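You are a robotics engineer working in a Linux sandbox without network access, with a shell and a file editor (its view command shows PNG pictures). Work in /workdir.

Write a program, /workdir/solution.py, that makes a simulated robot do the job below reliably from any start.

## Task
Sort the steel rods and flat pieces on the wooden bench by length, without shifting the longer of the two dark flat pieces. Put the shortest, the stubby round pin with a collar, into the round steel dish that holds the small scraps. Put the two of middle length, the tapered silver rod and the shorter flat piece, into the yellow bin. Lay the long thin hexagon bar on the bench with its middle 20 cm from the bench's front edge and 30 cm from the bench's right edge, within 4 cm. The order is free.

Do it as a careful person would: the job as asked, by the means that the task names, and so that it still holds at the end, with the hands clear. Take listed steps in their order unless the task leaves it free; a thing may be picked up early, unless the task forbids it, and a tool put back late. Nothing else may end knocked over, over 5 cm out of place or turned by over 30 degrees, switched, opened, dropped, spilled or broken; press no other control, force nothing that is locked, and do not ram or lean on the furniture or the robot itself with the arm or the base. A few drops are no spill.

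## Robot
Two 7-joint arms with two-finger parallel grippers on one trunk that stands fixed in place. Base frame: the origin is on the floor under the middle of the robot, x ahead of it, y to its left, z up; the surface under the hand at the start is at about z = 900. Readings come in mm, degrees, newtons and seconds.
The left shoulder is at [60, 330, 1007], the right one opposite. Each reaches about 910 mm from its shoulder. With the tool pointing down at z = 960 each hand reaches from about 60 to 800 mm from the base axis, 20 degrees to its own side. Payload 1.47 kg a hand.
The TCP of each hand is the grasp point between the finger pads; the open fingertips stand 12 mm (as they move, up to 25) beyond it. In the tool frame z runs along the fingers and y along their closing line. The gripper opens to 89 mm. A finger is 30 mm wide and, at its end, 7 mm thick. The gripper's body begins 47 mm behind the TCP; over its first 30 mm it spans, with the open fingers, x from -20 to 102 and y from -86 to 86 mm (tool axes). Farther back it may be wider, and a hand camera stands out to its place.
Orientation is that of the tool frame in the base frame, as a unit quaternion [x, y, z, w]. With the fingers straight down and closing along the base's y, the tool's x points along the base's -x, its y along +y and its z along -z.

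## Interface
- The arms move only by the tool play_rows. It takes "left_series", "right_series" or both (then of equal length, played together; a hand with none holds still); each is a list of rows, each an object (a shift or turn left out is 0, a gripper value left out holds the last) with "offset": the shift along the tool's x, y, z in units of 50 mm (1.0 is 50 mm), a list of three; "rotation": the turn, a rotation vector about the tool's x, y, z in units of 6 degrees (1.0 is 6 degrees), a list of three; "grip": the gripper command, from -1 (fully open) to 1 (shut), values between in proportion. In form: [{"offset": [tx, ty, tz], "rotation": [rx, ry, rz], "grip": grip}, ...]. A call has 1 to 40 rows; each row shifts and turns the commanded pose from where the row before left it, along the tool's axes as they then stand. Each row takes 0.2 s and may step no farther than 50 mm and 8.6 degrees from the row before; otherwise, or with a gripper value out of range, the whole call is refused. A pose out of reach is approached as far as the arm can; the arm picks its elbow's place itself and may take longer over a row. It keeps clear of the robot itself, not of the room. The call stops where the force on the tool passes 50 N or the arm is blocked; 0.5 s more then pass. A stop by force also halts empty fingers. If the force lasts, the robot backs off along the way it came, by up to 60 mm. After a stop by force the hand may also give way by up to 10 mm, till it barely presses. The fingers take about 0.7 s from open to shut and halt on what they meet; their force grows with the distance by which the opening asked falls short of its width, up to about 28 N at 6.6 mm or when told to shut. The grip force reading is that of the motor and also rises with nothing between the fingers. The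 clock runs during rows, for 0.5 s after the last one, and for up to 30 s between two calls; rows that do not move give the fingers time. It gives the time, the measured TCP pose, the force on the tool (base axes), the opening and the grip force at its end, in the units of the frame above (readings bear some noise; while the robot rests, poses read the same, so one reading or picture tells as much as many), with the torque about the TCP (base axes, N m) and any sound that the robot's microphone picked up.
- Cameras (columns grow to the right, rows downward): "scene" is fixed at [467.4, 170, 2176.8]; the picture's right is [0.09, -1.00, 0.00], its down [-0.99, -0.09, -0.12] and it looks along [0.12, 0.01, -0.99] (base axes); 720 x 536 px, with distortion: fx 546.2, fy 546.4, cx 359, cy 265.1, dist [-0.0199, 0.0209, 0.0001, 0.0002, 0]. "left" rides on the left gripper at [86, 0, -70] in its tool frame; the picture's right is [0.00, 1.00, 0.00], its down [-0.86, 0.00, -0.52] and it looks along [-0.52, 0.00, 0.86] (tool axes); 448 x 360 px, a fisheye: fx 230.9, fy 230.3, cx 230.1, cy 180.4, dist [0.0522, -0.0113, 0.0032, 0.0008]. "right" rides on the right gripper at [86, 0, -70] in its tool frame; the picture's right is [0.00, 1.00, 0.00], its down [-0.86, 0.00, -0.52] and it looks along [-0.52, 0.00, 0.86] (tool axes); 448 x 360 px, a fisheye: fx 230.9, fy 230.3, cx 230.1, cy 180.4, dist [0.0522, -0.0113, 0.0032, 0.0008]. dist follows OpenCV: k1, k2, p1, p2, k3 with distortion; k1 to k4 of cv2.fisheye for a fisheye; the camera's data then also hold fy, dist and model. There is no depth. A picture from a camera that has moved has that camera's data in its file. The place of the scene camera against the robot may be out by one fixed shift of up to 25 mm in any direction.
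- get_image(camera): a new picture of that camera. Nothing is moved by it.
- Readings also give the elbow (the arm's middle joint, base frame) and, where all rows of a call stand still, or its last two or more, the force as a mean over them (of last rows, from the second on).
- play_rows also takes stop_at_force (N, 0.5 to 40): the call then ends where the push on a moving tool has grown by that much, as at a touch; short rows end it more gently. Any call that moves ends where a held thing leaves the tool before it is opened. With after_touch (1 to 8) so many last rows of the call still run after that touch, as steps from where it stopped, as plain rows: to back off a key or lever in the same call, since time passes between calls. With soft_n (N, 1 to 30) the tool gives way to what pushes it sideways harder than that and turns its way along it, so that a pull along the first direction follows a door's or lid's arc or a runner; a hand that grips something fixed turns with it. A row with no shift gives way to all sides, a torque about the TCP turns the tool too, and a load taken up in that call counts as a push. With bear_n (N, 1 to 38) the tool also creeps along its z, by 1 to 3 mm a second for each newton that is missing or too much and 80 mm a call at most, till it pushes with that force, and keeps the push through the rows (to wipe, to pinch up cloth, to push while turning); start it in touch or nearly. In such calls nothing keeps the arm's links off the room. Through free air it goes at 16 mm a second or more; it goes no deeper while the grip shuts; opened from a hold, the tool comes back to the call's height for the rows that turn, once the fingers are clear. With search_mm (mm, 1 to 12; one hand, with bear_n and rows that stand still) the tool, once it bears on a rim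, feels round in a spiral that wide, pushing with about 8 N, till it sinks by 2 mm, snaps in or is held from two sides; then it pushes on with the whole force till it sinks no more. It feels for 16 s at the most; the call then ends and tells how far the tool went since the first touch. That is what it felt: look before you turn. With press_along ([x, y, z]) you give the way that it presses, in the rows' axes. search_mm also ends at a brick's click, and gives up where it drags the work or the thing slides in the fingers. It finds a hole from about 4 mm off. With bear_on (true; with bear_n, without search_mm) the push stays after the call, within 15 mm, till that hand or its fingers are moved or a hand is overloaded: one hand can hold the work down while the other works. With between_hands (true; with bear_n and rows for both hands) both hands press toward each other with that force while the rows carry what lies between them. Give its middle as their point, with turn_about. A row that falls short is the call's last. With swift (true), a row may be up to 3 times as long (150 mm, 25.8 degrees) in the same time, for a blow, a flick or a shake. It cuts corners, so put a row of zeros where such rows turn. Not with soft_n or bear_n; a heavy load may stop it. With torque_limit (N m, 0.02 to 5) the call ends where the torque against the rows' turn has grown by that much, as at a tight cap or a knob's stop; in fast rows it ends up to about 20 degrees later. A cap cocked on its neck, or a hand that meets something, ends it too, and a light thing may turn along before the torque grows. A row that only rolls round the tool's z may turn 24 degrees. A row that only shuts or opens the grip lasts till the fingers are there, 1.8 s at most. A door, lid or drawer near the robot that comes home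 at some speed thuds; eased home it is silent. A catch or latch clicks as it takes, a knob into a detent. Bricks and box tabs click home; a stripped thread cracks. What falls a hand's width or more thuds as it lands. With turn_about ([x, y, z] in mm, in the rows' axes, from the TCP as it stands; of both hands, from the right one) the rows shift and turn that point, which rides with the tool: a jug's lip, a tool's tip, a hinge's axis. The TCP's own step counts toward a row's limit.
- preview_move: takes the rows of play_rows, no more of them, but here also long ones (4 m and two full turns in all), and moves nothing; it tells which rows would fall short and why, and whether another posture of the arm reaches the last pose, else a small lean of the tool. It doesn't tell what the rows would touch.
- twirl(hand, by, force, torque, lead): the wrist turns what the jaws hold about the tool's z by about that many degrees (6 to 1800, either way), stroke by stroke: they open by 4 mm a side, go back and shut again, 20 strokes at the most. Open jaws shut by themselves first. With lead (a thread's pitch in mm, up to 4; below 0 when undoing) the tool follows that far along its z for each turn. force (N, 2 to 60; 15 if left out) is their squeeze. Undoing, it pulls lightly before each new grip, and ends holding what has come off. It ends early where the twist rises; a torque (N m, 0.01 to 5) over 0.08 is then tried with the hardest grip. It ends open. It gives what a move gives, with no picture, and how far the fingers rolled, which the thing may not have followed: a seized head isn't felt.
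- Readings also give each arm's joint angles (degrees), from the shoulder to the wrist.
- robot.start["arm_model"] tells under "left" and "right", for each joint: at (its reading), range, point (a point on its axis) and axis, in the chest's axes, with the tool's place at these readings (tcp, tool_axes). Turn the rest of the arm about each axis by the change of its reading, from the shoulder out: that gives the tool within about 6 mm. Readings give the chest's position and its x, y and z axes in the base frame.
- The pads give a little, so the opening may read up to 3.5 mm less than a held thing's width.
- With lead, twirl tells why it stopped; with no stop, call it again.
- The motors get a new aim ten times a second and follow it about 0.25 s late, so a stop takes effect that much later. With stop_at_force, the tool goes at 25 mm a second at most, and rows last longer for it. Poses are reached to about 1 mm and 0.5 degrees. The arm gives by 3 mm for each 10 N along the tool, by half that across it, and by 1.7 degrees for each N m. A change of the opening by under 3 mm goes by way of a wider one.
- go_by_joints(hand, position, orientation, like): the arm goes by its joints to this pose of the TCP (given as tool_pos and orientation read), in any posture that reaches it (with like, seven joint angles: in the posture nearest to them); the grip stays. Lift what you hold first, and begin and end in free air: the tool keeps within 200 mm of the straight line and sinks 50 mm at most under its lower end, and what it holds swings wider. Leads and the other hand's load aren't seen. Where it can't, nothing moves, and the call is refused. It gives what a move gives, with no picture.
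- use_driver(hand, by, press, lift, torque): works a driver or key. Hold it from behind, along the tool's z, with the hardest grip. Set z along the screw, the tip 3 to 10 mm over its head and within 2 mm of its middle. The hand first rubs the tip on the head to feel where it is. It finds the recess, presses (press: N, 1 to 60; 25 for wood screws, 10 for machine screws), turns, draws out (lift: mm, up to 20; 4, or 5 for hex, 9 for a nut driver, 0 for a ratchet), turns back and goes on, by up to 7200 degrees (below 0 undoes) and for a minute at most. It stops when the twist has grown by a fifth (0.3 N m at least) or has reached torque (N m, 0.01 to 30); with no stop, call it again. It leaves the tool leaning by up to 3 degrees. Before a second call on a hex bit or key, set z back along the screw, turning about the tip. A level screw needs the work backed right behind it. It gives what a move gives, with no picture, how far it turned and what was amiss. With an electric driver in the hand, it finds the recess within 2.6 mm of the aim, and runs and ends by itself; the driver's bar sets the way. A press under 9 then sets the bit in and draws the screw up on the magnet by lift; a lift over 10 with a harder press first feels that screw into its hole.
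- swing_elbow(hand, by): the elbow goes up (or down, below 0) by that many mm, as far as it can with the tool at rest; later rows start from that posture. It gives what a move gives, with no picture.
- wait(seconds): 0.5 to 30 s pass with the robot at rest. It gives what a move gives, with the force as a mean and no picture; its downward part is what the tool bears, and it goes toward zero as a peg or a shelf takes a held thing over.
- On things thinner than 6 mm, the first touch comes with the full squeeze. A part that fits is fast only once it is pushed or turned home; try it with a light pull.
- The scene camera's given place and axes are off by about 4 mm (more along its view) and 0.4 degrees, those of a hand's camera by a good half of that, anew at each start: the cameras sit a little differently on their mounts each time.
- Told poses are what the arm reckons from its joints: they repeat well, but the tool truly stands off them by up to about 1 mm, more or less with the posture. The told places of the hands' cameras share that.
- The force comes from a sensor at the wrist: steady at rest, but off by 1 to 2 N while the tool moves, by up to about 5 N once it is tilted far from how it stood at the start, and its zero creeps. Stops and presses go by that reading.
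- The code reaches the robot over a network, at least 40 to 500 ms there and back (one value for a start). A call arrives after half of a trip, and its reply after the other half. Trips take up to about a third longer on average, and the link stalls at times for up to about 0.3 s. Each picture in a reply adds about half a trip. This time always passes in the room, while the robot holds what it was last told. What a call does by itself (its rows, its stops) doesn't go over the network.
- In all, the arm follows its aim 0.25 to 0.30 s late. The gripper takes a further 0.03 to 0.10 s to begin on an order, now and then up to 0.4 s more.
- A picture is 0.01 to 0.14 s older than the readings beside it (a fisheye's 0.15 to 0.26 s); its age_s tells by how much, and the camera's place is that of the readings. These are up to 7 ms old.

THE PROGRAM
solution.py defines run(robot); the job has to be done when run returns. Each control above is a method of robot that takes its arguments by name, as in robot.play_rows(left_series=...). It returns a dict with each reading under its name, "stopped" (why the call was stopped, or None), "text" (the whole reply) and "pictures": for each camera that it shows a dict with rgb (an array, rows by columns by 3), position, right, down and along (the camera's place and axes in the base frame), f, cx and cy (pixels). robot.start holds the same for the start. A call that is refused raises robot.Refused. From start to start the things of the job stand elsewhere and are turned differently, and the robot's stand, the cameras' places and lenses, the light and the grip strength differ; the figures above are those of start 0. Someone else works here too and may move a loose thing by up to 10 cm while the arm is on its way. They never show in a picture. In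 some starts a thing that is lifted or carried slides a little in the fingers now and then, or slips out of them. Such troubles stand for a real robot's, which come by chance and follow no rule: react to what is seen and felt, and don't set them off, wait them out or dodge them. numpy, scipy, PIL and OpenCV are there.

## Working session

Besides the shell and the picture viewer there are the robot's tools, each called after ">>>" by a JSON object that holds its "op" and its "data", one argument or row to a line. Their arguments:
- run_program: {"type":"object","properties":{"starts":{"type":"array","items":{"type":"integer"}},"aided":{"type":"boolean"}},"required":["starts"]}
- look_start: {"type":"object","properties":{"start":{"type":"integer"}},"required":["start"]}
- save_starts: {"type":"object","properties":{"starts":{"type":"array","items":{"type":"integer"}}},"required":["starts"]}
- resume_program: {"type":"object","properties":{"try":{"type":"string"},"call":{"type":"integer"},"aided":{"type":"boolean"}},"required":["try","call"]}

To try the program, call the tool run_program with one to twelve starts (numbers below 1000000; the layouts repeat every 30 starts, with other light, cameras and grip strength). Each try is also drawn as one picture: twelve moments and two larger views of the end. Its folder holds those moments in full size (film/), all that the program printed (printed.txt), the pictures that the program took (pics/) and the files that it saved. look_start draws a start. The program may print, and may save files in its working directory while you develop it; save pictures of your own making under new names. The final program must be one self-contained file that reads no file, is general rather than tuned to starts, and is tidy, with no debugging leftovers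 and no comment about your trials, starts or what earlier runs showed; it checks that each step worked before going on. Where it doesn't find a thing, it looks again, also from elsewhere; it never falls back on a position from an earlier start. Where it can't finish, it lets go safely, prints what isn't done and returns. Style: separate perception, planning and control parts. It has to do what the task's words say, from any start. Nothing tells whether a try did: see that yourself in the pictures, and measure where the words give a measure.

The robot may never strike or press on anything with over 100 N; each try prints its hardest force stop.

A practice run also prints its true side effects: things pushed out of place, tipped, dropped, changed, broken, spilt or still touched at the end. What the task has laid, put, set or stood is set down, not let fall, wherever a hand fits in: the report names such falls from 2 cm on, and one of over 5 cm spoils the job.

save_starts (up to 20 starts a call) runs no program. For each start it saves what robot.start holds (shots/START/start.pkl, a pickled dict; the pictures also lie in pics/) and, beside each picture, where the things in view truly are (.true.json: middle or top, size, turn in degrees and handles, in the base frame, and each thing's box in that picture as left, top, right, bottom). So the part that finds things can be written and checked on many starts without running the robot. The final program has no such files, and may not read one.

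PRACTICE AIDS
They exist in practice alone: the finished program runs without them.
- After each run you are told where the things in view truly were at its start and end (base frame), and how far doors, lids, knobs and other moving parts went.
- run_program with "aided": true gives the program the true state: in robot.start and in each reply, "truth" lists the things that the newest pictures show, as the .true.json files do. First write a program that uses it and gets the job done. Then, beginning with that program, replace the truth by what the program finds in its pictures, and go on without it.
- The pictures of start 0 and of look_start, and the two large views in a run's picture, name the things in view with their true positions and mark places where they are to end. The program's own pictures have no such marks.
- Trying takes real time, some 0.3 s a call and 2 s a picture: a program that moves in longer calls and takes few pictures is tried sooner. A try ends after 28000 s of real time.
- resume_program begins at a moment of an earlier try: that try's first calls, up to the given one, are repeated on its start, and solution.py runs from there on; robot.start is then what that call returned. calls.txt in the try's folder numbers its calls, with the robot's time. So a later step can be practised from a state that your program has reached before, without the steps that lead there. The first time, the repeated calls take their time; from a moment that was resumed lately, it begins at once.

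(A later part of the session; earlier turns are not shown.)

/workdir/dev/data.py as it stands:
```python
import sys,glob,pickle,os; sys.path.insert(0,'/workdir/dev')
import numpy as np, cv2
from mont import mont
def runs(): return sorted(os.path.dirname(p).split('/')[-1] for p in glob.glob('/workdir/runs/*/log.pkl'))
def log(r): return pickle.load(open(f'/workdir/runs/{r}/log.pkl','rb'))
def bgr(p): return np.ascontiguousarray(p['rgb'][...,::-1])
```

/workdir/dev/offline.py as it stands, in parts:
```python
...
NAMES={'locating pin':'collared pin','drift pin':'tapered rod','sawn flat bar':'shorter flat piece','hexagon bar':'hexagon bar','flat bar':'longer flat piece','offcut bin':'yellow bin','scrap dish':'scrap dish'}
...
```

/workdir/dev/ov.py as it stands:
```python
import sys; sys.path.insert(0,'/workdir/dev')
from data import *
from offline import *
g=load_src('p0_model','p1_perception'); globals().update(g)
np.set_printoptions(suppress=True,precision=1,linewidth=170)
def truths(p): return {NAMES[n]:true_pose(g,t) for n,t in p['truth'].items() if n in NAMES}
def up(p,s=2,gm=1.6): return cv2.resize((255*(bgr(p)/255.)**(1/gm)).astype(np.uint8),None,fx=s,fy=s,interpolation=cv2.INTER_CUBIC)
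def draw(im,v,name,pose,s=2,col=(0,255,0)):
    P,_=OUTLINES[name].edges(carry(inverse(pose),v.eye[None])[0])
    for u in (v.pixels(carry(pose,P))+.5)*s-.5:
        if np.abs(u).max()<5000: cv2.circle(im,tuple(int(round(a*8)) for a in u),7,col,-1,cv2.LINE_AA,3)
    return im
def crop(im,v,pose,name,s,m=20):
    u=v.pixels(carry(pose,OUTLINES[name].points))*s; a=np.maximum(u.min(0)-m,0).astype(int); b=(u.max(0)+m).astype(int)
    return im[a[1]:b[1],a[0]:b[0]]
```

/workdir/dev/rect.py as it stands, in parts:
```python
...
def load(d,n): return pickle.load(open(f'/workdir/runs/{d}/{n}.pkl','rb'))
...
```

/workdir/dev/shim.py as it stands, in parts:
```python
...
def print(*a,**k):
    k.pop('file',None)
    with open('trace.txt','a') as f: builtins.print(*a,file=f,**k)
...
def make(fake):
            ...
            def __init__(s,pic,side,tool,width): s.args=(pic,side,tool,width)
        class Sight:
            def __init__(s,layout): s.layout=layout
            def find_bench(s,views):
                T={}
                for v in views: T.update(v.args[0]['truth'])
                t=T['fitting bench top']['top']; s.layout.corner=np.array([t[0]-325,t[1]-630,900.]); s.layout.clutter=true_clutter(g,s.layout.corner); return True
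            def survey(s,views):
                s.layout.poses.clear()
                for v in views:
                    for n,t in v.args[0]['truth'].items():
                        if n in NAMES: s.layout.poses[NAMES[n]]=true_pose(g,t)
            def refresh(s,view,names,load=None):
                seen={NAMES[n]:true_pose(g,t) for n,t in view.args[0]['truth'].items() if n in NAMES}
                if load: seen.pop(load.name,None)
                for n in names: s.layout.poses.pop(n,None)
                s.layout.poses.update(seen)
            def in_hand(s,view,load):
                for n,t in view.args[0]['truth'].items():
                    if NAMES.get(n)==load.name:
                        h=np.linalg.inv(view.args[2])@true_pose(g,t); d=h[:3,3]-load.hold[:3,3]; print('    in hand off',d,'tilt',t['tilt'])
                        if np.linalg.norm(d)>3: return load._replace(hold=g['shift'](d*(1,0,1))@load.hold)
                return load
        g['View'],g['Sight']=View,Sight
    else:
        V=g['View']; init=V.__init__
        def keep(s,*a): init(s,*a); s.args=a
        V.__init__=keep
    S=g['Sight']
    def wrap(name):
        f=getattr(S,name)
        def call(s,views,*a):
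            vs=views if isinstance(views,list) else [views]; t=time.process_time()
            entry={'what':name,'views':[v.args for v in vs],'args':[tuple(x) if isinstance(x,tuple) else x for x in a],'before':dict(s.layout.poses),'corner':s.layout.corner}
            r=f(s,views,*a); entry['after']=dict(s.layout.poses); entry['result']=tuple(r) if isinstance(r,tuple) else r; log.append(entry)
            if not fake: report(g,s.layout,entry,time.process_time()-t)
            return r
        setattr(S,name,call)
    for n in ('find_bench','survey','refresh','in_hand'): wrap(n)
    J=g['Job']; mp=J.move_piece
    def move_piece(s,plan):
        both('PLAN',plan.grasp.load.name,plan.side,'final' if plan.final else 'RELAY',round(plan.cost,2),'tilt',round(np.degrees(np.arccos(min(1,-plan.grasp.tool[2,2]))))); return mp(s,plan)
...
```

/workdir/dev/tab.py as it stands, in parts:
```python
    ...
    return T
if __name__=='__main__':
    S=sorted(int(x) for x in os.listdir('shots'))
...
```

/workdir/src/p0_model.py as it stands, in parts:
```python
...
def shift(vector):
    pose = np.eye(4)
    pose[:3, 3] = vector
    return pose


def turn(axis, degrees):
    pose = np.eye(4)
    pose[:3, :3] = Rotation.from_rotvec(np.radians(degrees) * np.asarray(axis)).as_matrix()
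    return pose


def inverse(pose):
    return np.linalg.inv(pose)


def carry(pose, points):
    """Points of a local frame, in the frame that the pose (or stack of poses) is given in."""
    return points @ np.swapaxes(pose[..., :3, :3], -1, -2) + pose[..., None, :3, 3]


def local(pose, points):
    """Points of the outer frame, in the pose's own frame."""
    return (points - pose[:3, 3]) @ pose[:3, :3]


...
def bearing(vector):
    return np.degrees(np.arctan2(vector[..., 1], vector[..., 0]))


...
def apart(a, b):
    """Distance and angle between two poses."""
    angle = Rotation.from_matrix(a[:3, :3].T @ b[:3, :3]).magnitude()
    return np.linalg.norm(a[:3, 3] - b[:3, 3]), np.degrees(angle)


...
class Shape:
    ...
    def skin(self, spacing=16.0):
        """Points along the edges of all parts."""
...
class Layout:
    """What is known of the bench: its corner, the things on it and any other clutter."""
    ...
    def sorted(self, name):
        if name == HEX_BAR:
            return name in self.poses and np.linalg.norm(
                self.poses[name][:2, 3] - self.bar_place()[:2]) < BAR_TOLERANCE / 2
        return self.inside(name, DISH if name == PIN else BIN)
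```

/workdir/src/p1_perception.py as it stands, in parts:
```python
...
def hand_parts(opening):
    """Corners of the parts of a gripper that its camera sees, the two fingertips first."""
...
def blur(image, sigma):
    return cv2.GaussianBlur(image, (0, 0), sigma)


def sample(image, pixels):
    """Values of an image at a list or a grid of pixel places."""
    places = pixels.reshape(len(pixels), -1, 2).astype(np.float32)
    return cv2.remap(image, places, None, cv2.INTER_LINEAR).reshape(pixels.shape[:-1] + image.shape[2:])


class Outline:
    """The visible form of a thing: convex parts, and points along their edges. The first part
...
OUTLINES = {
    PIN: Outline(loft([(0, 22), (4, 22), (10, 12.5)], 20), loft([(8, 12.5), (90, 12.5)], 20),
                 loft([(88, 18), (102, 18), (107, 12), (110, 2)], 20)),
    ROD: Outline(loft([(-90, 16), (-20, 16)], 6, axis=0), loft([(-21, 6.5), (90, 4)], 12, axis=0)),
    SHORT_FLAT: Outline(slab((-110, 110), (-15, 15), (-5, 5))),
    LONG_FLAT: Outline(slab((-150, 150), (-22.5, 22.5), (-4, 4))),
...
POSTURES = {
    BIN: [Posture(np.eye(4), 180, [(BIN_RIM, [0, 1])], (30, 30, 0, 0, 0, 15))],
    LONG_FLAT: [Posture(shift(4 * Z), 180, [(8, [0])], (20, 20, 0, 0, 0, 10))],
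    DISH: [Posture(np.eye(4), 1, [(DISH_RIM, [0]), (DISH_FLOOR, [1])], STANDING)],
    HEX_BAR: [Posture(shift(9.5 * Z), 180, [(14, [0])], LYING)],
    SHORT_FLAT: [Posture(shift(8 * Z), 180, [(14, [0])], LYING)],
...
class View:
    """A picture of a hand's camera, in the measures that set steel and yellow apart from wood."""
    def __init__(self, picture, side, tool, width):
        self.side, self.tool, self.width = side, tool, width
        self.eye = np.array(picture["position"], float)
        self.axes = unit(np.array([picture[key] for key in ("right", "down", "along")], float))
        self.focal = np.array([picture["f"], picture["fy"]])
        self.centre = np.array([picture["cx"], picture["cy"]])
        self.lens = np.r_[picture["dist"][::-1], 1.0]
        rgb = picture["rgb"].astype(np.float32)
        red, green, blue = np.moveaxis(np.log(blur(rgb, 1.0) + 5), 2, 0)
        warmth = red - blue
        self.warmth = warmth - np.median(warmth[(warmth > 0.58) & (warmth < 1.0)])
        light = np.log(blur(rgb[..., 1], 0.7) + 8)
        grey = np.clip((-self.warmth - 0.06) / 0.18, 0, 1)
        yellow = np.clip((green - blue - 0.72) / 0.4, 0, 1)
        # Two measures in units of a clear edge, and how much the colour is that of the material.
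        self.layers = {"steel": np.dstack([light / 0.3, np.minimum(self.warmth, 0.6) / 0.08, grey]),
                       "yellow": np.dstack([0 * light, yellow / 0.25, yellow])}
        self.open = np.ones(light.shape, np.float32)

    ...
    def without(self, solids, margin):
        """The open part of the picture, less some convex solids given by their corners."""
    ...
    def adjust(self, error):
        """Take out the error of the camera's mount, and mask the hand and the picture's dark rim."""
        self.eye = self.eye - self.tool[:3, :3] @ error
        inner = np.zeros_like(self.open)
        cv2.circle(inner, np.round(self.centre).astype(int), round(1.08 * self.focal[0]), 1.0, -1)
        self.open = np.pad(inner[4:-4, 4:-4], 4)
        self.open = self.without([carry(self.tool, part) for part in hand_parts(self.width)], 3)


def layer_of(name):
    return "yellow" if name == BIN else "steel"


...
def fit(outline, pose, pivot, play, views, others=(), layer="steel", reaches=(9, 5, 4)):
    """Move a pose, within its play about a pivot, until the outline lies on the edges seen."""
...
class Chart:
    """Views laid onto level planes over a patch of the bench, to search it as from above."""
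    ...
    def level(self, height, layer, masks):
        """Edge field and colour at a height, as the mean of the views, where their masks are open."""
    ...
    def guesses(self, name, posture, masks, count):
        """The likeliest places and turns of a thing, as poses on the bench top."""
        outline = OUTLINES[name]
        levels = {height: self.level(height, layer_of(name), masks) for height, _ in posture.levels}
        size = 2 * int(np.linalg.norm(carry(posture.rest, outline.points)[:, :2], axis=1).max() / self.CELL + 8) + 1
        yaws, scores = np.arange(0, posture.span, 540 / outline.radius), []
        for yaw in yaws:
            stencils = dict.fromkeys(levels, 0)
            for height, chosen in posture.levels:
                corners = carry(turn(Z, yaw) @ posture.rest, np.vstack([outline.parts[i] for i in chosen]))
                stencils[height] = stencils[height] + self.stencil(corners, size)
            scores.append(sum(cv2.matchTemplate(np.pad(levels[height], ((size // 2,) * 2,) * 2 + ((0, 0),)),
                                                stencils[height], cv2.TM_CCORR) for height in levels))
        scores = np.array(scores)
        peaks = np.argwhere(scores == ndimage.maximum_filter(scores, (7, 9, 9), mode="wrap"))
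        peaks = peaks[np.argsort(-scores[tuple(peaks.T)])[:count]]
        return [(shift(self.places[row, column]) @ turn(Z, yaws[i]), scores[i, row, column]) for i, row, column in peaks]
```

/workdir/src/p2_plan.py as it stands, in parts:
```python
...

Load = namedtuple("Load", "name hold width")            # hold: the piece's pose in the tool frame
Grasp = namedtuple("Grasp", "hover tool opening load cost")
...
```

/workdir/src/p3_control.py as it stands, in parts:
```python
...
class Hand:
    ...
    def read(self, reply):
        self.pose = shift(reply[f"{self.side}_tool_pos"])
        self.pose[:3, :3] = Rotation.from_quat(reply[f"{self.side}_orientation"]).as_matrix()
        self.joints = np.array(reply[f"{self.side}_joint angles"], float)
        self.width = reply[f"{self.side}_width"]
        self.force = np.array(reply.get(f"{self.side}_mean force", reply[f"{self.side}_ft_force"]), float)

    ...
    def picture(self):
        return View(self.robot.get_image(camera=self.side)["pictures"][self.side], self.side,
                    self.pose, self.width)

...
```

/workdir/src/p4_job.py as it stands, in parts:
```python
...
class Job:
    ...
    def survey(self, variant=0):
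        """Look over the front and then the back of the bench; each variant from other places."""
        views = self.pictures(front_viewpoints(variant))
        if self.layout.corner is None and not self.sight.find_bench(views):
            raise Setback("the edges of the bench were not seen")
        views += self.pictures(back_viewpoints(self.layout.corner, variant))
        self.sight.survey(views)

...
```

View /workdir/v/a.png

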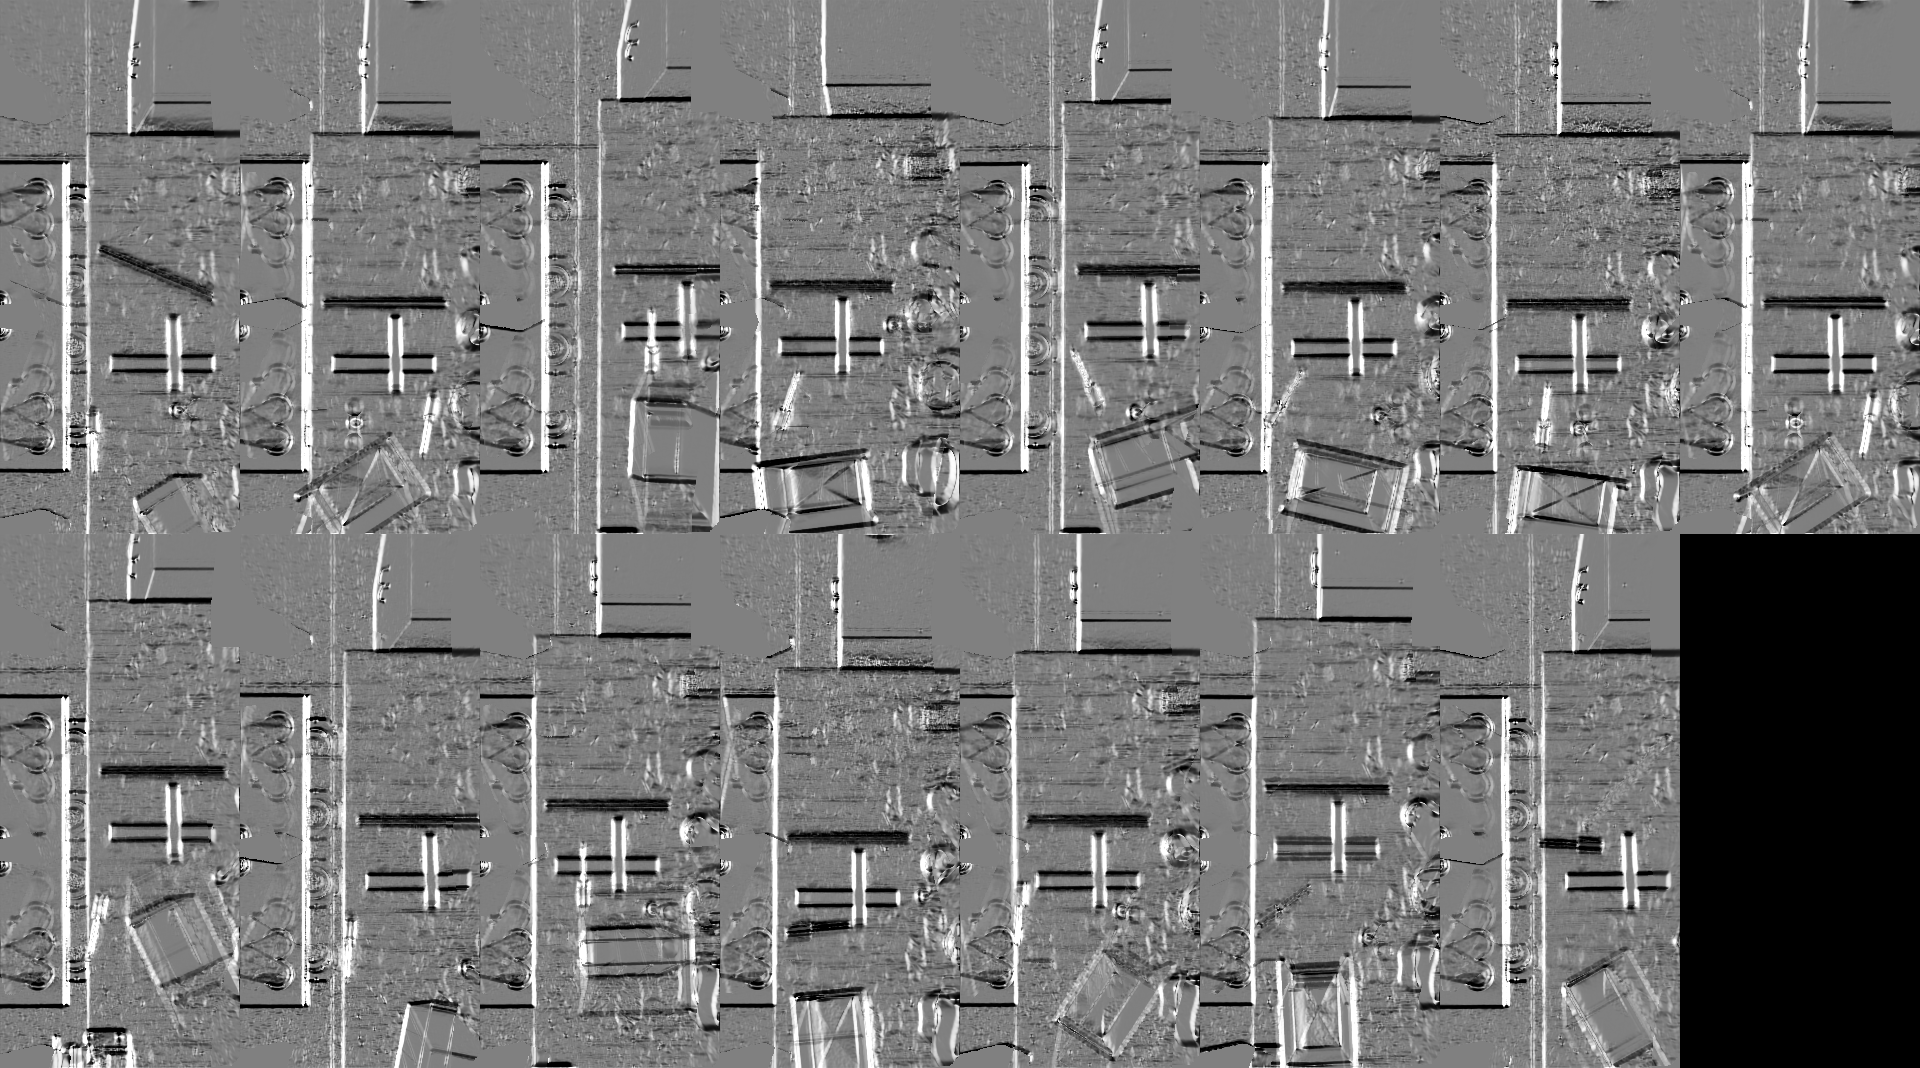

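```bash
cd /workdir; python - <<'E'
s=open('src/p1_perception.py').read()
s=s.replace('''        self.eye = np.array(picture["position"], float)
''','''        self.eye = self.told_eye = np.array(picture["position"], float)
''').replace("self.eye = self.eye - self.tool[:3, :3] @ error","self.eye = self.told_eye - self.tool[:3, :3] @ error")
s=s.replace('''        return [(shift(self.places[row, column]) @ turn(Z, yaws[i]), scores[i, row, column]) for i, row, column in peaks]
''','''        return [shift(self.places[row, column]) @ turn(Z, yaws[i]) for i, row, column in peaks]
''')
s+='''

class Sight:
    """Keeps the layout up to date from the pictures of the hands' cameras."""

    FINGERTIPS = Outline(*hand_parts(FULL_OPENING)[:2], spacing=1.5)
    SURE = {"steel": 0.48, "yellow": 0.22}      # least support for a thing to count as seen
    CHANCE = {"steel": 0.40, "yellow": 0.08}    # support that edges of other things may give

    def __init__(self, layout):
        self.layout = layout
        self.mount_errors = {"left": [], "right": []}

    def view(self, picture, side, tool, width):
        """Prepare a picture. Where it shows the open fingers, they tell how its camera sits."""
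        view, errors = View(picture, side, tool, width), self.mount_errors[side]
        if width > FULL_OPENING - 1.5:
            match = fit(self.FINGERTIPS, tool, tool, (3, 3, 3, 0, 0, 0), [view], reaches=(12, 6, 4))
            errors.append(local(tool, match.pose[:3, 3]))
        self.adjust([view])
        return view

    def adjust(self, views):
        for view in views:
            view.adjust(np.median(self.mount_errors[view.side] or [np.zeros(3)], axis=0))

    def find_bench(self, views):
        """The front and the right edge are the innermost long lines on these sides."""
        def innermost(places, strengths):
            last = np.flatnonzero(strengths >= max(0.5 * strengths.max(), 0.25))
            return places[last[-1]] - Chart.CELL if len(last) else None

        chart = Chart(views, (60, -1000), (850, 600))
        lines = chart.level(0, "steel", [view.open for view in views])[..., 0]
        xs, ys = chart.places[0, :, 0], chart.places[:, 0, 1]
        front = innermost(xs[xs < 550], np.median(lines[ys > -500][:, xs < 550], axis=0))
        if front is None:
            return False
        along = (xs > front + 10) & (xs < front + 320)
        right = innermost(ys[ys < -480], -lines[ys < -480][:, along].mean(axis=1))
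        if right is not None:
            self.layout.corner = np.array([front, right, BENCH_Z])
        return right is not None

    def known(self, but=None):
        return [(OUTLINES[name], pose) for name, pose in self.layout.poses.items() if name != but]

    def merit(self, name, match):
        return (match.support - self.CHANCE[layer_of(name)]) * match.length

    def possible(self, name, pose):
        """Whether a thing could be there: over the bench, and not within another one."""
        shape = SHAPES[name]
        core = carry(pose, (shape.skin() + np.roll(shape.skin(), 2, axis=0)) / 2)
        x, y, _ = carry(pose, OUTLINES[name].middle[None])[0] - self.layout.corner
        overlaps = [SHAPES[other].distance(local(where, core)) < 0
                    for other, where in self.layout.poses.items() if other not in (name, BIN, DISH)]
        return 0 < x < BENCH_DEPTH and y > 0 and np.any(overlaps or [[False]], axis=0).mean() < 0.2

    def locate(self, name, chart, more=()):
        """Look for a thing on a chart and where it last was; note where it is, or forget it."""
        before = self.layout.poses.get(name)
        outline, layer, others = OUTLINES[name], layer_of(name), self.known(but=name) + list(more)
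        solids = [carry(pose, part) for other, pose in others if not other.hollow for part in other.parts]
        masks = [view.without(solids, 2) for view in chart.views]
        starts = [(place @ flip @ posture.rest, place, posture.play, 1.0) for posture in POSTURES[name]
                  for place in chart.guesses(name, posture, masks, 8)
                  for flip in (np.eye(4), turn(Z, 180))[:1 + (name == BIN)]]
        if before is not None:
            upright = name == PIN and before[2, 2] > 0.9
            posture = POSTURES[name][0 if upright else -1]
            place = shift(carry(before, outline.middle[None])[0]) @ turn(Z, bearing(long_axis(name, before)))
            starts.append((before, place, np.multiply(posture.play, 0.5), 1.15))
        found = []
        for pose, pivot, play, favour in starts:
            match = fit(outline, pose, pivot, play, chart.views, others, layer, (22, 9, 4) if name == BIN else (9, 5, 4))
            if match.support * favour > self.SURE[layer] and match.length > 150 and self.possible(name, match.pose):
                found.append((self.merit(name, match) * favour, match))
        self.layout.poses.pop(name, None)
        self.last = sorted(found, key=lambda entry: -entry[0])
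        if found:
            self.layout.poses[name] = max(found, key=lambda entry: entry[0])[1].pose

    def survey(self, views):
        self.adjust(views)
        chart = Chart(views, self.layout.corner - 10, self.layout.corner + (BENCH_DEPTH - 8, BENCH_LENGTH, 0))
        for name in POSTURES:
            self.locate(name, chart)
        self.map_clutter(views)

    def refresh(self, views, names, load=None):
        """Look for things anew within some way of where they last were."""
        held = [] if load is None else [(OUTLINES[load.name], views[-1].tool @ load.hold)]
        for name in names:
            middle, reach = self.layout.poses[name][:3, 3], OUTLINES[name].radius + 110
            self.locate(name, Chart(views, middle - reach, middle + reach), held)

    def in_hand(self, view, load):
        """How the load sits now: it may have slid down or along, and swung between the pads."""
        pads = shift((0, 0, min(load.hold[2, 3], 18.0) * (load.name != PIN)))
        along = long_axis(load.name, load.hold)
        along[1] = 0
        slides, swings = (range(-36, 13, 6), range(-24, 25, 6)) if load.name == PIN else (range(-24, 25, 8), (-8, 0, 8))
        best, best_merit = load.hold, 0.0
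        for slide, swing in product(slides, swings):
            hold = pads @ turn(Y, swing) @ inverse(pads) @ shift(slide * along) @ load.hold
            match = fit(OUTLINES[load.name], view.tool @ hold, view.tool @ pads, (5, 1, 5, 1, 4, 1), [view], reaches=(14, 6, 4))
            distance, angle = apart(inverse(view.tool) @ match.pose, load.hold)
            merit = self.merit(load.name, match) - distance - 2 * angle
            if merit > best_merit:
                best, best_merit = inverse(view.tool) @ match.pose, merit
        self.last = best_merit
        return load._replace(hold=best)

    def map_clutter(self, views):
        """Whatever else stands on the bench fills the space where no view shows bare wood."""
        cell, origin = 10.0, self.layout.corner
        points = origin + cell * np.moveaxis(np.indices((66, 150, 27)), 0, -1)
        bare, strange = np.zeros((2, *points.shape[:3]), bool)
        solids = [carry(pose, part) for outline, pose in self.known() for part in outline.parts]
        for view in views:
            pixels = view.pixels(points)
            shown = sample(view.without(solids, 3), pixels) > 0.5
            wooden = np.abs(sample(blur(view.warmth, 1.5), pixels)) < 0.15
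            bare |= shown & wooden
            strange |= shown & ~wooden
        filled = strange & ~bare
        footprints = ndimage.binary_opening(filled[:, :, :3].all(axis=2) & (points[..., 0, 0] < origin[0] + 620), np.ones((3, 3)))
        filled &= ndimage.binary_dilation(footprints, iterations=2)[..., None] & (points[..., 2] < BENCH_Z + 155)
        distances = ndimage.distance_transform_edt(~filled) * cell - cell / 2 if filled.any() else None
        self.layout.clutter = None if distances is None else (origin, cell, distances)
'''
s=s.replace('''def layer_of(name):''','''def long_axis(name, pose):
    return pose[:3, 2 if name == PIN else 0].copy()


def layer_of(name):''')
open('src/p1_perception.py','w').write(s)
E
cat > dev/evalp.py <<'E'
"""Replays the logged looks through the real perception."""
import sys,time; sys.path.insert(0,'/workdir/dev')
from ov import *
from collections import namedtuple
Load=namedtuple('Load','name hold width')
def mid(n,p): return carry(p,OUTLINES[n].middle[None])[0]
def err(n,p,t):
    d=mid(n,p)-mid(n,t); a=np.degrees(np.arccos(min(1,abs(long_axis(n,p)@long_axis(n,t)) if n in(HEX_BAR,SHORT_FLAT,LONG_FLAT) else long_axis(n,p)@long_axis(n,t)))) if n!=DISH else 0
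    return d,a
def replay(r,what):
    L=Layout(); S=Sight(L); ims=[]; seen={}
    def V(a):
        k=id(a[0])
        if k not in seen: seen[k]=S.view(*a)
        return seen[k]
    loc=S.locate; info={}
    def locate(n,*a):
        loc(n,*a); info[n]=S.last
    S.locate=locate
    def say(i,tag,n,T,a=None):
        p=L.poses.get(n); f=info.get(n) or []
        s=f'{r} {i} {tag} {n[:9]:9} '
        if p is None: s+='MISSING' if n in T else 'none'; bad=n in T
        else:
            rival=[x for x in f if np.linalg.norm(mid(n,x[1].pose)-mid(n,p))>8 or err(n,x[1].pose,p)[1]>15]
            s+=f'sup {f[0][1].support:.2f} len {f[0][1].length:.0f} merit {f[0][0]:.0f} rival {rival[0][0] if rival else 0:.0f} '
            if n in T: d,an=err(n,p,T[n]); s+=f'err {d} {an:.1f}'; bad=np.linalg.norm(d)>6 or an>4
            else: s+=f'NOTRUTH {mid(n,p)}'; bad=True
        print(s,'BAD' if bad else '',flush=True)
    for i,e in enumerate(log(r)):
        T={}
        for a in e['views']: T.update(truths(a[0]))
        if e['what']=='find_bench':
            ok=S.find_bench([V(a) for a in e['views']]); print(r,'corner err',L.corner-log(r)[i+1]['corner'])
        elif e['what']=='survey':
            vs=[V(a) for a in e['views']]
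            if 's' in what:
                L.poses=dict(e['before']); t=time.time(); S.survey(vs)
                for n in POSTURES: say(i,'survey',n,T)
                if i==1: pickle.dump(L.clutter,open(f'/tmp/clutter_{r}.pkl','wb')); print('time',time.time()-t)
        elif e['what']=='refresh' and 'r' in what:
            L.poses=dict(e['before']); names=[n for n in e['args'][0] if n in L.poses]; ld=Load(*e['args'][1]) if len(e['args'])>1 and e['args'][1] else None
            if ld and ld.name in T and ld.name!=PIN: 
                h=ld.hold.copy(); h[:3,3]=(inverse(e['views'][0][2])@T[ld.name])[:3,3]; ld=ld._replace(hold=h)
            t=time.time(); S.refresh([V(e['views'][0])],names,ld)
            for n in names: say(i,f'refresh {time.time()-t:.1f}s moved {np.linalg.norm(e["before"][n][:3,3]-T[n][:3,3]) if n in T else -1:.0f}',n,T)
        elif e['what']=='in_hand' and 'h' in what:
            a=e['views'][0]; ld=Load(*e['args'][0]); t=time.time(); new=S.in_hand(V(a),ld); n=ld.name
            if n in T:
                tilt=[t['tilt'] for k,t in a[0]['truth'].items() if NAMES.get(k)==n][0]; p=a[2]@new.hold
                d=a[2][:3,:3].T@(mid(n,p)-mid(n,T[n])); mine=np.degrees(np.arccos(min(1,p[2,2])))
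                print(r,i,'hand',n[:9],f'{time.time()-t:.1f}s merit {S.last:.0f} err',d,'tilt',tilt,f'{mine:.1f}','BAD' if np.linalg.norm(d)>4 or (abs(tilt-mine)>3 and tilt<50) else '',flush=True)
if __name__=='__main__':
    rs=[r for r in runs() if len(sys.argv)<4 or any(r.startswith(x) for x in sys.argv[3:])]
    for r in rs[int(sys.argv[2])::2]: replay(r,sys.argv[1])
E
cat > dev/ev.sh <<'E'
#!/bin/bash
export OMP_NUM_THREADS=1 OPENBLAS_NUM_THREADS=1; w=$1; shift; cd /workdir
python dev/evalp.py $w 0 "$@" > /tmp/o0 2>&1 & python dev/evalp.py $w 1 "$@" > /tmp/o1 2>&1; wait; cat /tmp/o0 /tmp/o1 > /tmp/ev_$w.txt
E
chmod +x dev/ev.sh; time dev/ev.sh r; grep corner /tmp/ev_r.txt; grep -c refresh /tmp/ev_r.txt; grep "BAD\|Error" /tmp/ev_r.txt
```

```text
006_start0 corner err [0. 3. 0.]
007_start2 corner err [-4.  1.  0.]
007_start4 corner err [-2.  4.  0.]
007_start6 corner err [4. 3. 0.]
008_start10 corner err [0. 5. 0.]
008_start12 corner err [1. 4. 0.]
008_start14 corner err [4. 2. 0.]
008_start9 corner err [1. 2. 0.]
007_start1 corner err [-1.  3.  0.]
007_start3 corner err [6. 2. 0.]
007_start5 corner err [-1.  5.  0.]
008_start1 corner err [-1.  3.  0.]
008_start11 corner err [-2.  2.  0.]
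008_start13 corner err [7. 6. 0.]
008_start8 corner err [1. 6. 0.]
308
006_start0 16 refresh 0.5s moved 0 tapered r sup 0.67 len 614 merit 164 rival 118 err [-1.5 -3.8 -5.1] 0.4 BAD
007_start2 24 refresh 0.8s moved 0 hexagon b sup 0.49 len 1058 merit 91 rival 79 err [16.8  0.   0.6] 0.5 BAD
007_start4 17 refresh 0.8s moved 0 yellow bi sup 0.33 len 1933 merit 478 rival 422 err [-5.7  1.7 -0. ] 179.6 BAD
007_start6 19 refresh 0.7s moved 0 yellow bi sup 0.34 len 1322 merit 342 rival 243 err [ 7.4 -0.7 -0. ] 0.3 BAD
007_start6 29 refresh 1.0s moved 0 hexagon b sup 0.50 len 1021 merit 101 rival 95 err [-19.3   0.2  -0.5] 0.6 BAD
008_start10 15 refresh 0.9s moved 0 yellow bi sup 0.34 len 1516 merit 455 rival 415 err [ 8.2 11.6 -0. ] 0.0 BAD
008_start10 17 refresh 0.9s moved 0 yellow bi sup 0.34 len 1474 merit 437 rival 395 err [ 9.7 14.2  0. ] 0.1 BAD
008_start10 19 refresh 0.9s moved 0 yellow bi sup 0.35 len 1492 merit 457 rival 351 err [ 9.5 13.5  0. ] 0.3 BAD
008_start10 31 refresh 0.7s moved 0 yellow bi sup 0.31 len 1549 merit 401 rival 365 err [ 7.6 10.2 -0. ] 0.1 BAD
008_start10 33 refresh 0.7s moved 0 yellow bi sup 0.29 len 1556 merit 377 rival 358 err [ 7.3 10.3 -0. ] 0.0 BAD
008_start10 35 refresh 0.7s moved 0 yellow bi sup 0.30 len 1544 merit 394 rival 377 err [7.4 9.9 0. ] 0.0 BAD
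008_start10 45 refresh 0.7s moved 0 yellow bi sup 0.34 len 1511 merit 398 rival 391 err [-0.2 -6.4 -0. ] 179.5 BAD
008_start10 56 refresh 0.7s moved 0 yellow bi sup 0.33 len 1512 merit 383 rival 365 err [-1.1 -6.3 -0. ] 179.6 BAD
008_start10 58 refresh 0.7s moved 0 yellow bi sup 0.29 len 1567 merit 382 rival 379 err [ 6.8  9.9 -0. ] 0.2 BAD
008_start10 60 refresh 0.7s moved 0 yellow bi sup 0.30 len 1544 merit 383 rival 361 err [ 7.1 10.2 -0. ] 0.2 BAD
008_start12 22 refresh 0.7s moved 0 yellow bi sup 0.29 len 1598 merit 341 rival 339 err [ 7.6  1.4 -0. ] 179.2 BAD
008_start12 24 refresh 0.8s moved 0 hexagon b sup 0.64 len 513 merit 123 rival 120 err [-212.4 -125.3    3.2] 89.4 BAD
008_start12 25 refresh 0.8s moved 0 hexagon b MISSING BAD
008_start14 15 refresh 0.3s moved 3 shorter f sup 0.96 len 353 merit 226 rival 193 err [ 7.3 -6.1  2.1] 0.5 BAD
008_start14 24 refresh 0.7s moved 0 yellow bi sup 0.31 len 1578 merit 424 rival 369 err [  6.8 -15.3  -0. ] 0.6 BAD
008_start14 26 refresh 0.8s moved 0 hexagon b sup 0.61 len 517 merit 107 rival 101 err [-214.7 -123.5    0.6] 89.9 BAD
008_start9 8 refresh 0.5s moved 81 collared  MISSING BAD
008_start9 16 refresh 0.5s moved 4 shorter f sup 0.96 len 356 merit 228 rival 100 err [3.4 5.8 3.2] 0.9 BAD
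008_start9 22 refresh 1.0s moved 0 yellow bi sup 0.28 len 1601 merit 364 rival 326 err [ 5.7 14.4 -0. ] 1.2 BAD
008_start9 31 refresh 0.5s moved 0 collared  sup 0.50 len 526 merit 52 rival 0 err [-1.   0.3  0.3] 90.9 BAD
008_start9 32 refresh 0.5s moved 0 collared  sup 0.50 len 536 merit 52 rival 0 err [0.4 1.4 0.3] 90.1 BAD
008_start9 33 refresh 0.5s moved 0 collared  sup 0.49 len 536 merit 46 rival 0 err [ 0.5  1.8 -0.3] 90.4 BAD
008_start9 34 refresh 0.5s moved 0 collared  sup 0.50 len 536 merit 54 rival 48 err [0.1 1.1 0.4] 90.6 BAD
008_start9 35 refresh 0.5s moved 0 collared  sup 0.49 len 546 merit 50 rival 0 err [ 0.5  1.4 -0.1] 90.0 BAD
008_start9 37 refresh 0.5s moved 0 collared  sup 0.50 len 536 merit 56 rival 51 err [0.4 1.3 1.1] 90.4 BAD
008_start9 38 refresh 0.5s moved 0 collared  MISSING BAD
008_start9 39 refresh 0.5s moved 0 collared  sup 0.48 len 527 merit 44 rival 0 err [0.4 1.2 0.2] 90.2 BAD
008_start9 40 refresh 0.5s moved 0 collared  sup 0.48 len 530 merit 44 rival 0 err [0.3 1.3 0.2] 90.3 BAD
008_start9 41 refresh 0.5s moved 0 collared  sup 0.48 len 540 merit 44 rival 0 err [0.2 1.3 0.4] 90.5 BAD
008_start9 43 refresh 0.5s moved 0 collared  sup 0.52 len 574 merit 67 rival 0 err [-0.5  1.5 -1.4] 91.0 BAD
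008_start9 44 refresh 0.5s moved 0 collared  sup 0.51 len 528 merit 56 rival 44 err [0.2 1.3 0.3] 90.4 BAD
008_start9 45 refresh 0.5s moved 0 collared  sup 0.49 len 530 merit 46 rival 0 err [0.5 1.5 0.4] 90.5 BAD
008_start9 46 refresh 0.5s moved 0 collared  sup 0.50 len 534 merit 55 rival 41 err [0.5 1.5 0.2] 90.2 BAD
008_start9 47 refresh 0.5s moved 0 collared  sup 0.49 len 530 merit 50 rival 42 err [0.3 1.3 0.4] 90.3 BAD
007_start1 7 refresh 0.5s moved 0 collared  sup 0.49 len 738 merit 67 rival 0 err [-0.2 -0.8 -2.5] 90.0 BAD
007_start1 8 refresh 0.5s moved 7 collared  sup 0.52 len 700 merit 82 rival 80 err [ 0.1 -0.6 -2.5] 89.5 BAD
007_start1 9 refresh 0.5s moved 2 collared  sup 0.55 len 726 merit 107 rival 66 err [ 0.2  0.1 -2.6] 88.2 BAD
007_start1 10 refresh 0.5s moved 0 collared  sup 0.51 len 732 merit 84 rival 65 err [ 0.2 -0.  -2.7] 87.8 BAD
007_start1 11 refresh 0.5s moved 0 collared  sup 0.51 len 736 merit 82 rival 80 err [ 0.4 -0.4 -2.5] 89.4 BAD
007_start1 20 refresh 0.5s moved 0 collared  sup 0.55 len 783 merit 116 rival 0 err [-0.2  0.6 -1.9] 87.6 BAD
007_start1 21 refresh 0.5s moved 0 collared  sup 0.55 len 774 merit 117 rival 73 err [-0.2  0.8 -1.9] 87.8 BAD
007_start1 22 refresh 0.5s moved 0 collared  sup 0.52 len 778 merit 94 rival 78 err [-0.4  0.7 -2. ] 87.9 BAD
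007_start1 23 refresh 0.5s moved 0 collared  sup 0.51 len 776 merit 88 rival 0 err [-0.1  0.8 -2. ] 87.7 BAD
007_start1 24 refresh 0.5s moved 0 collared  sup 0.52 len 779 merit 92 rival 73 err [-0.1  0.7 -2.1] 87.9 BAD
007_start1 26 refresh 0.5s moved 0 collared  sup 0.55 len 782 merit 118 rival 0 err [-0.   0.6 -2. ] 88.5 BAD
007_start1 27 refresh 0.5s moved 0 collared  sup 0.50 len 784 merit 77 rival 0 err [ 0.3  0.4 -2.4] 88.6 BAD
007_start1 28 refresh 0.5s moved 0 collared  sup 0.54 len 782 merit 108 rival 0 err [ 0.1  0.8 -1.9] 88.3 BAD
007_start1 29 refresh 0.4s moved 0 collared  sup 0.50 len 778 merit 74 rival 0 err [ 0.3  0.7 -2.3] 88.8 BAD
007_start1 30 refresh 0.4s moved 0 collared  sup 0.55 len 781 merit 116 rival 0 err [ 0.   0.6 -2. ] 88.5 BAD
007_start1 32 refresh 0.4s moved 0 collared  sup 0.52 len 780 merit 91 rival 0 err [-0.4  0.7 -2.1] 88.7 BAD
007_start1 33 refresh 0.4s moved 0 collared  sup 0.53 len 777 merit 105 rival 0 err [ 0.   0.6 -2. ] 88.4 BAD
007_start1 34 refresh 0.4s moved 0 collared  sup 0.50 len 785 merit 81 rival 0 err [ 0.3 -0.  -2.4] 88.6 BAD
007_start1 35 refresh 0.4s moved 0 collared  sup 0.54 len 777 merit 107 rival 0 err [-0.1  1.  -2.1] 89.1 BAD
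007_start1 36 refresh 0.4s moved 0 collared  sup 0.52 len 779 merit 95 rival 0 err [-0.1  1.  -2.2] 88.0 BAD
007_start1 38 refresh 0.4s moved 0 collared  sup 0.51 len 782 merit 82 rival 66 err [ 0.4  0.7 -1.8] 88.2 BAD
007_start1 39 refresh 0.6s moved 0 collared  sup 0.52 len 777 merit 95 rival 0 err [ 0.1  0.9 -2. ] 88.7 BAD
007_start1 40 refresh 0.6s moved 0 collared  sup 0.54 len 782 merit 112 rival 0 err [ 0.   0.2 -2.2] 88.4 BAD
007_start1 41 refresh 0.6s moved 0 collared  sup 0.53 len 776 merit 101 rival 0 err [-0.   0.8 -2.2] 88.5 BAD
007_start1 42 refresh 0.6s moved 0 collared  sup 0.53 len 779 merit 101 rival 0 err [ 0.2  0.7 -2.3] 88.4 BAD
007_start1 44 refresh 0.7s moved 0 collared  sup 0.51 len 781 merit 87 rival 0 err [ 0.2  0.9 -2.1] 88.6 BAD
007_start1 45 refresh 0.6s moved 0 collared  sup 0.50 len 780 merit 75 rival 0 err [ 0.2  0.8 -2.3] 88.6 BAD
007_start1 46 refresh 0.6s moved 0 collared  sup 0.51 len 771 merit 88 rival 88 err [-8.1 -4.9 -3.8] 93.7 BAD
007_start1 47 refresh 0.6s moved 0 collared  sup 0.52 len 778 merit 94 rival 0 err [ 0.2  0.5 -2.2] 88.6 BAD
007_start1 48 refresh 0.6s moved 0 collared  sup 0.54 len 777 merit 110 rival 0 err [ 0.   1.1 -2.3] 88.6 BAD
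007_start3 32 refresh 0.8s moved 0 yellow bi sup 0.37 len 1418 merit 468 rival 377 err [17.7 -2.9  0. ] 1.0 BAD
007_start3 35 refresh 1.0s moved 0 hexagon b sup 0.49 len 1025 merit 95 rival 95 err [-25.4  -0.3  -1.1] 0.4 BAD
007_start5 7 refresh 0.5s moved 0 collared  sup 0.52 len 668 merit 77 rival 54 err [-7.3 12.7 -1.2] 107.7 BAD
007_start5 8 refresh 0.4s moved 2 collared  sup 0.50 len 689 merit 72 rival 68 err [ 1.1 -1.5  0.2] 76.3 BAD
007_start5 9 refresh 0.4s moved 0 collared  sup 0.52 len 672 merit 79 rival 0 err [-7.2 12.9 -2.1] 108.5 BAD
007_start5 10 refresh 0.4s moved 1 collared  sup 0.50 len 698 merit 68 rival 65 err [ 1.4 -0.5  0.2] 76.5 BAD
007_start5 11 refresh 0.4s moved 0 collared  sup 0.51 len 660 merit 74 rival 60 err [-7.6 13.2 -1.7] 108.8 BAD
007_start5 13 refresh 0.4s moved 0 collared  sup 0.49 len 665 merit 62 rival 0 err [-7.2 13.  -1.6] 108.3 BAD
007_start5 14 refresh 0.4s moved 0 collared  sup 0.52 len 660 merit 78 rival 55 err [-7.  12.7 -1.9] 108.5 BAD
007_start5 15 refresh 0.4s moved 0 collared  sup 0.51 len 692 merit 78 rival 60 err [ 1.8 -1.   0.3] 76.6 BAD
007_start5 16 refresh 0.4s moved 0 collared  sup 0.51 len 662 merit 76 rival 66 err [-7.2 12.7 -1.4] 109.3 BAD
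007_start5 17 refresh 0.4s moved 0 collared  sup 0.52 len 664 merit 81 rival 55 err [-7.1 12.6 -1.5] 108.8 BAD
007_start5 19 refresh 0.4s moved 0 collared  sup 0.54 len 692 merit 97 rival 69 err [ 2.  -1.1  0.2] 76.4 BAD
007_start5 20 refresh 0.3s moved 0 collared  sup 0.48 len 667 merit 56 rival 0 err [ 0.1  2.6 -1. ] 73.0 BAD
007_start5 21 refresh 0.3s moved 0 collared  sup 0.55 len 691 merit 100 rival 59 err [ 1.7 -1.5  0.4] 76.8 BAD
007_start5 22 refresh 0.3s moved 0 collared  sup 0.50 len 666 merit 65 rival 62 err [-6.9 12.3 -1.1] 109.3 BAD
007_start5 23 refresh 0.3s moved 0 collared  sup 0.51 len 662 merit 72 rival 62 err [-6.6 12.7 -1.5] 108.7 BAD
007_start5 25 refresh 0.3s moved 0 collared  sup 0.54 len 690 merit 93 rival 73 err [ 2.2 -1.   0.1] 77.1 BAD
007_start5 26 refresh 0.3s moved 1 collared  sup 0.54 len 695 merit 95 rival 85 err [ 1.8 -0.5  0.4] 76.4 BAD
007_start5 27 refresh 0.3s moved 1 collared  sup 0.52 len 690 merit 80 rival 61 err [ 1.3 -0.5  0.7] 76.4 BAD
007_start5 28 refresh 0.3s moved 0 collared  sup 0.52 len 680 merit 83 rival 66 err [-2.3 -1.4  2.5] 67.8 BAD
007_start5 29 refresh 0.3s moved 0 collared  sup 0.49 len 666 merit 62 rival 0 err [-7.6 13.2 -1.2] 109.0 BAD
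007_start5 31 refresh 0.4s moved 0 collared  sup 0.52 len 696 merit 83 rival 71 err [ 1.1 -0.8  0.4] 76.5 BAD
007_start5 32 refresh 0.3s moved 0 collared  sup 0.52 len 661 merit 81 rival 54 err [-7.6 12.8 -1.2] 109.2 BAD
007_start5 33 refresh 0.3s moved 0 collared  sup 0.52 len 663 merit 77 rival 0 err [-7.8 13.1 -1.5] 108.5 BAD
007_start5 34 refresh 0.3s moved 0 collared  sup 0.49 len 691 merit 64 rival 64 err [ 1.2 -1.   0.2] 76.0 BAD
007_start5 35 refresh 0.3s moved 0 collared  sup 0.49 len 663 merit 61 rival 0 err [-7.6 12.9 -1.6] 109.2 BAD
007_start5 37 refresh 0.3s moved 0 collared  sup 0.53 len 693 merit 88 rival 54 err [ 1.  -0.5  0.3] 76.6 BAD
007_start5 38 refresh 0.4s moved 0 collared  sup 0.53 len 696 merit 93 rival 65 err [ 1.7 -0.8  0.2] 76.9 BAD
007_start5 39 refresh 0.4s moved 0 collared  sup 0.49 len 664 merit 57 rival 0 err [-7.5 13.1 -1.3] 108.7 BAD
007_start5 40 refresh 0.3s moved 0 collared  sup 0.52 len 693 merit 83 rival 0 err [ 1.5 -1.1  0.3] 76.6 BAD
007_start5 41 refresh 0.4s moved 0 collared  sup 0.53 len 693 merit 87 rival 63 err [ 1.5 -1.5  0.4] 76.0 BAD
007_start5 43 refresh 0.4s moved 0 collared  sup 0.50 len 658 merit 63 rival 62 err [-0.2  2.7 -0.5] 72.1 BAD
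007_start5 44 refresh 0.4s moved 0 collared  sup 0.52 len 698 merit 85 rival 0 err [ 1.1 -1.9  0.3] 75.7 BAD
007_start5 45 refresh 0.4s moved 1 collared  sup 0.51 len 696 merit 75 rival 0 err [ 1.5 -0.5  0.5] 75.4 BAD
007_start5 46 refresh 0.4s moved 0 collared  sup 0.49 len 658 merit 61 rival 0 err [ 1.1  4.  -0.8] 73.4 BAD
007_start5 47 refresh 0.4s moved 0 collared  sup 0.53 len 689 merit 87 rival 0 err [ 1.8 -0.7  0.3] 76.0 BAD
008_start11 15 refresh 0.3s moved 4 shorter f sup 0.95 len 358 merit 225 rival 95 err [0.1 6.1 3.3] 0.5 BAD
008_start13 15 refresh 0.3s moved 3 shorter f sup 0.97 len 353 merit 231 rival 70 err [-2.2  6.   1.5] 0.4 BAD
008_start13 21 refresh 0.6s moved 0 yellow bi sup 0.27 len 1619 merit 308 rival 306 err [ -2.6 -10.4  -0. ] 179.0 BAD
008_start13 24 refresh 1.1s moved 0 hexagon b sup 0.54 len 995 merit 141 rival 122 err [79.8 -0.2 -3.7] 0.2 BAD
008_start8 3 refresh 0.5s moved 0 collared  MISSING BAD
008_start8 21 refresh 0.9s moved 0 yellow bi sup 0.24 len 1583 merit 291 rival 235 err [ -1.9 -10.5   0. ] 1.4 BAD
008_start8 23 refresh 1.1s moved 0 hexagon b sup 0.72 len 491 merit 157 rival 140 err [-217.2  119.9    2.3] 88.9 BAD
008_start8 26 refresh 1.1s moved 0 hexagon b sup 0.72 len 464 merit 148 rival 136 err [-216.9  116.6    2.4] 88.7 BAD
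008_start8 29 refresh 1.1s moved 0 hexagon b sup 0.70 len 489 merit 145 rival 142 err [-215.3  124.7    3. ] 89.0 BAD
real	1m29.772s
user	2m53.250s
sys	0m2.067s
```

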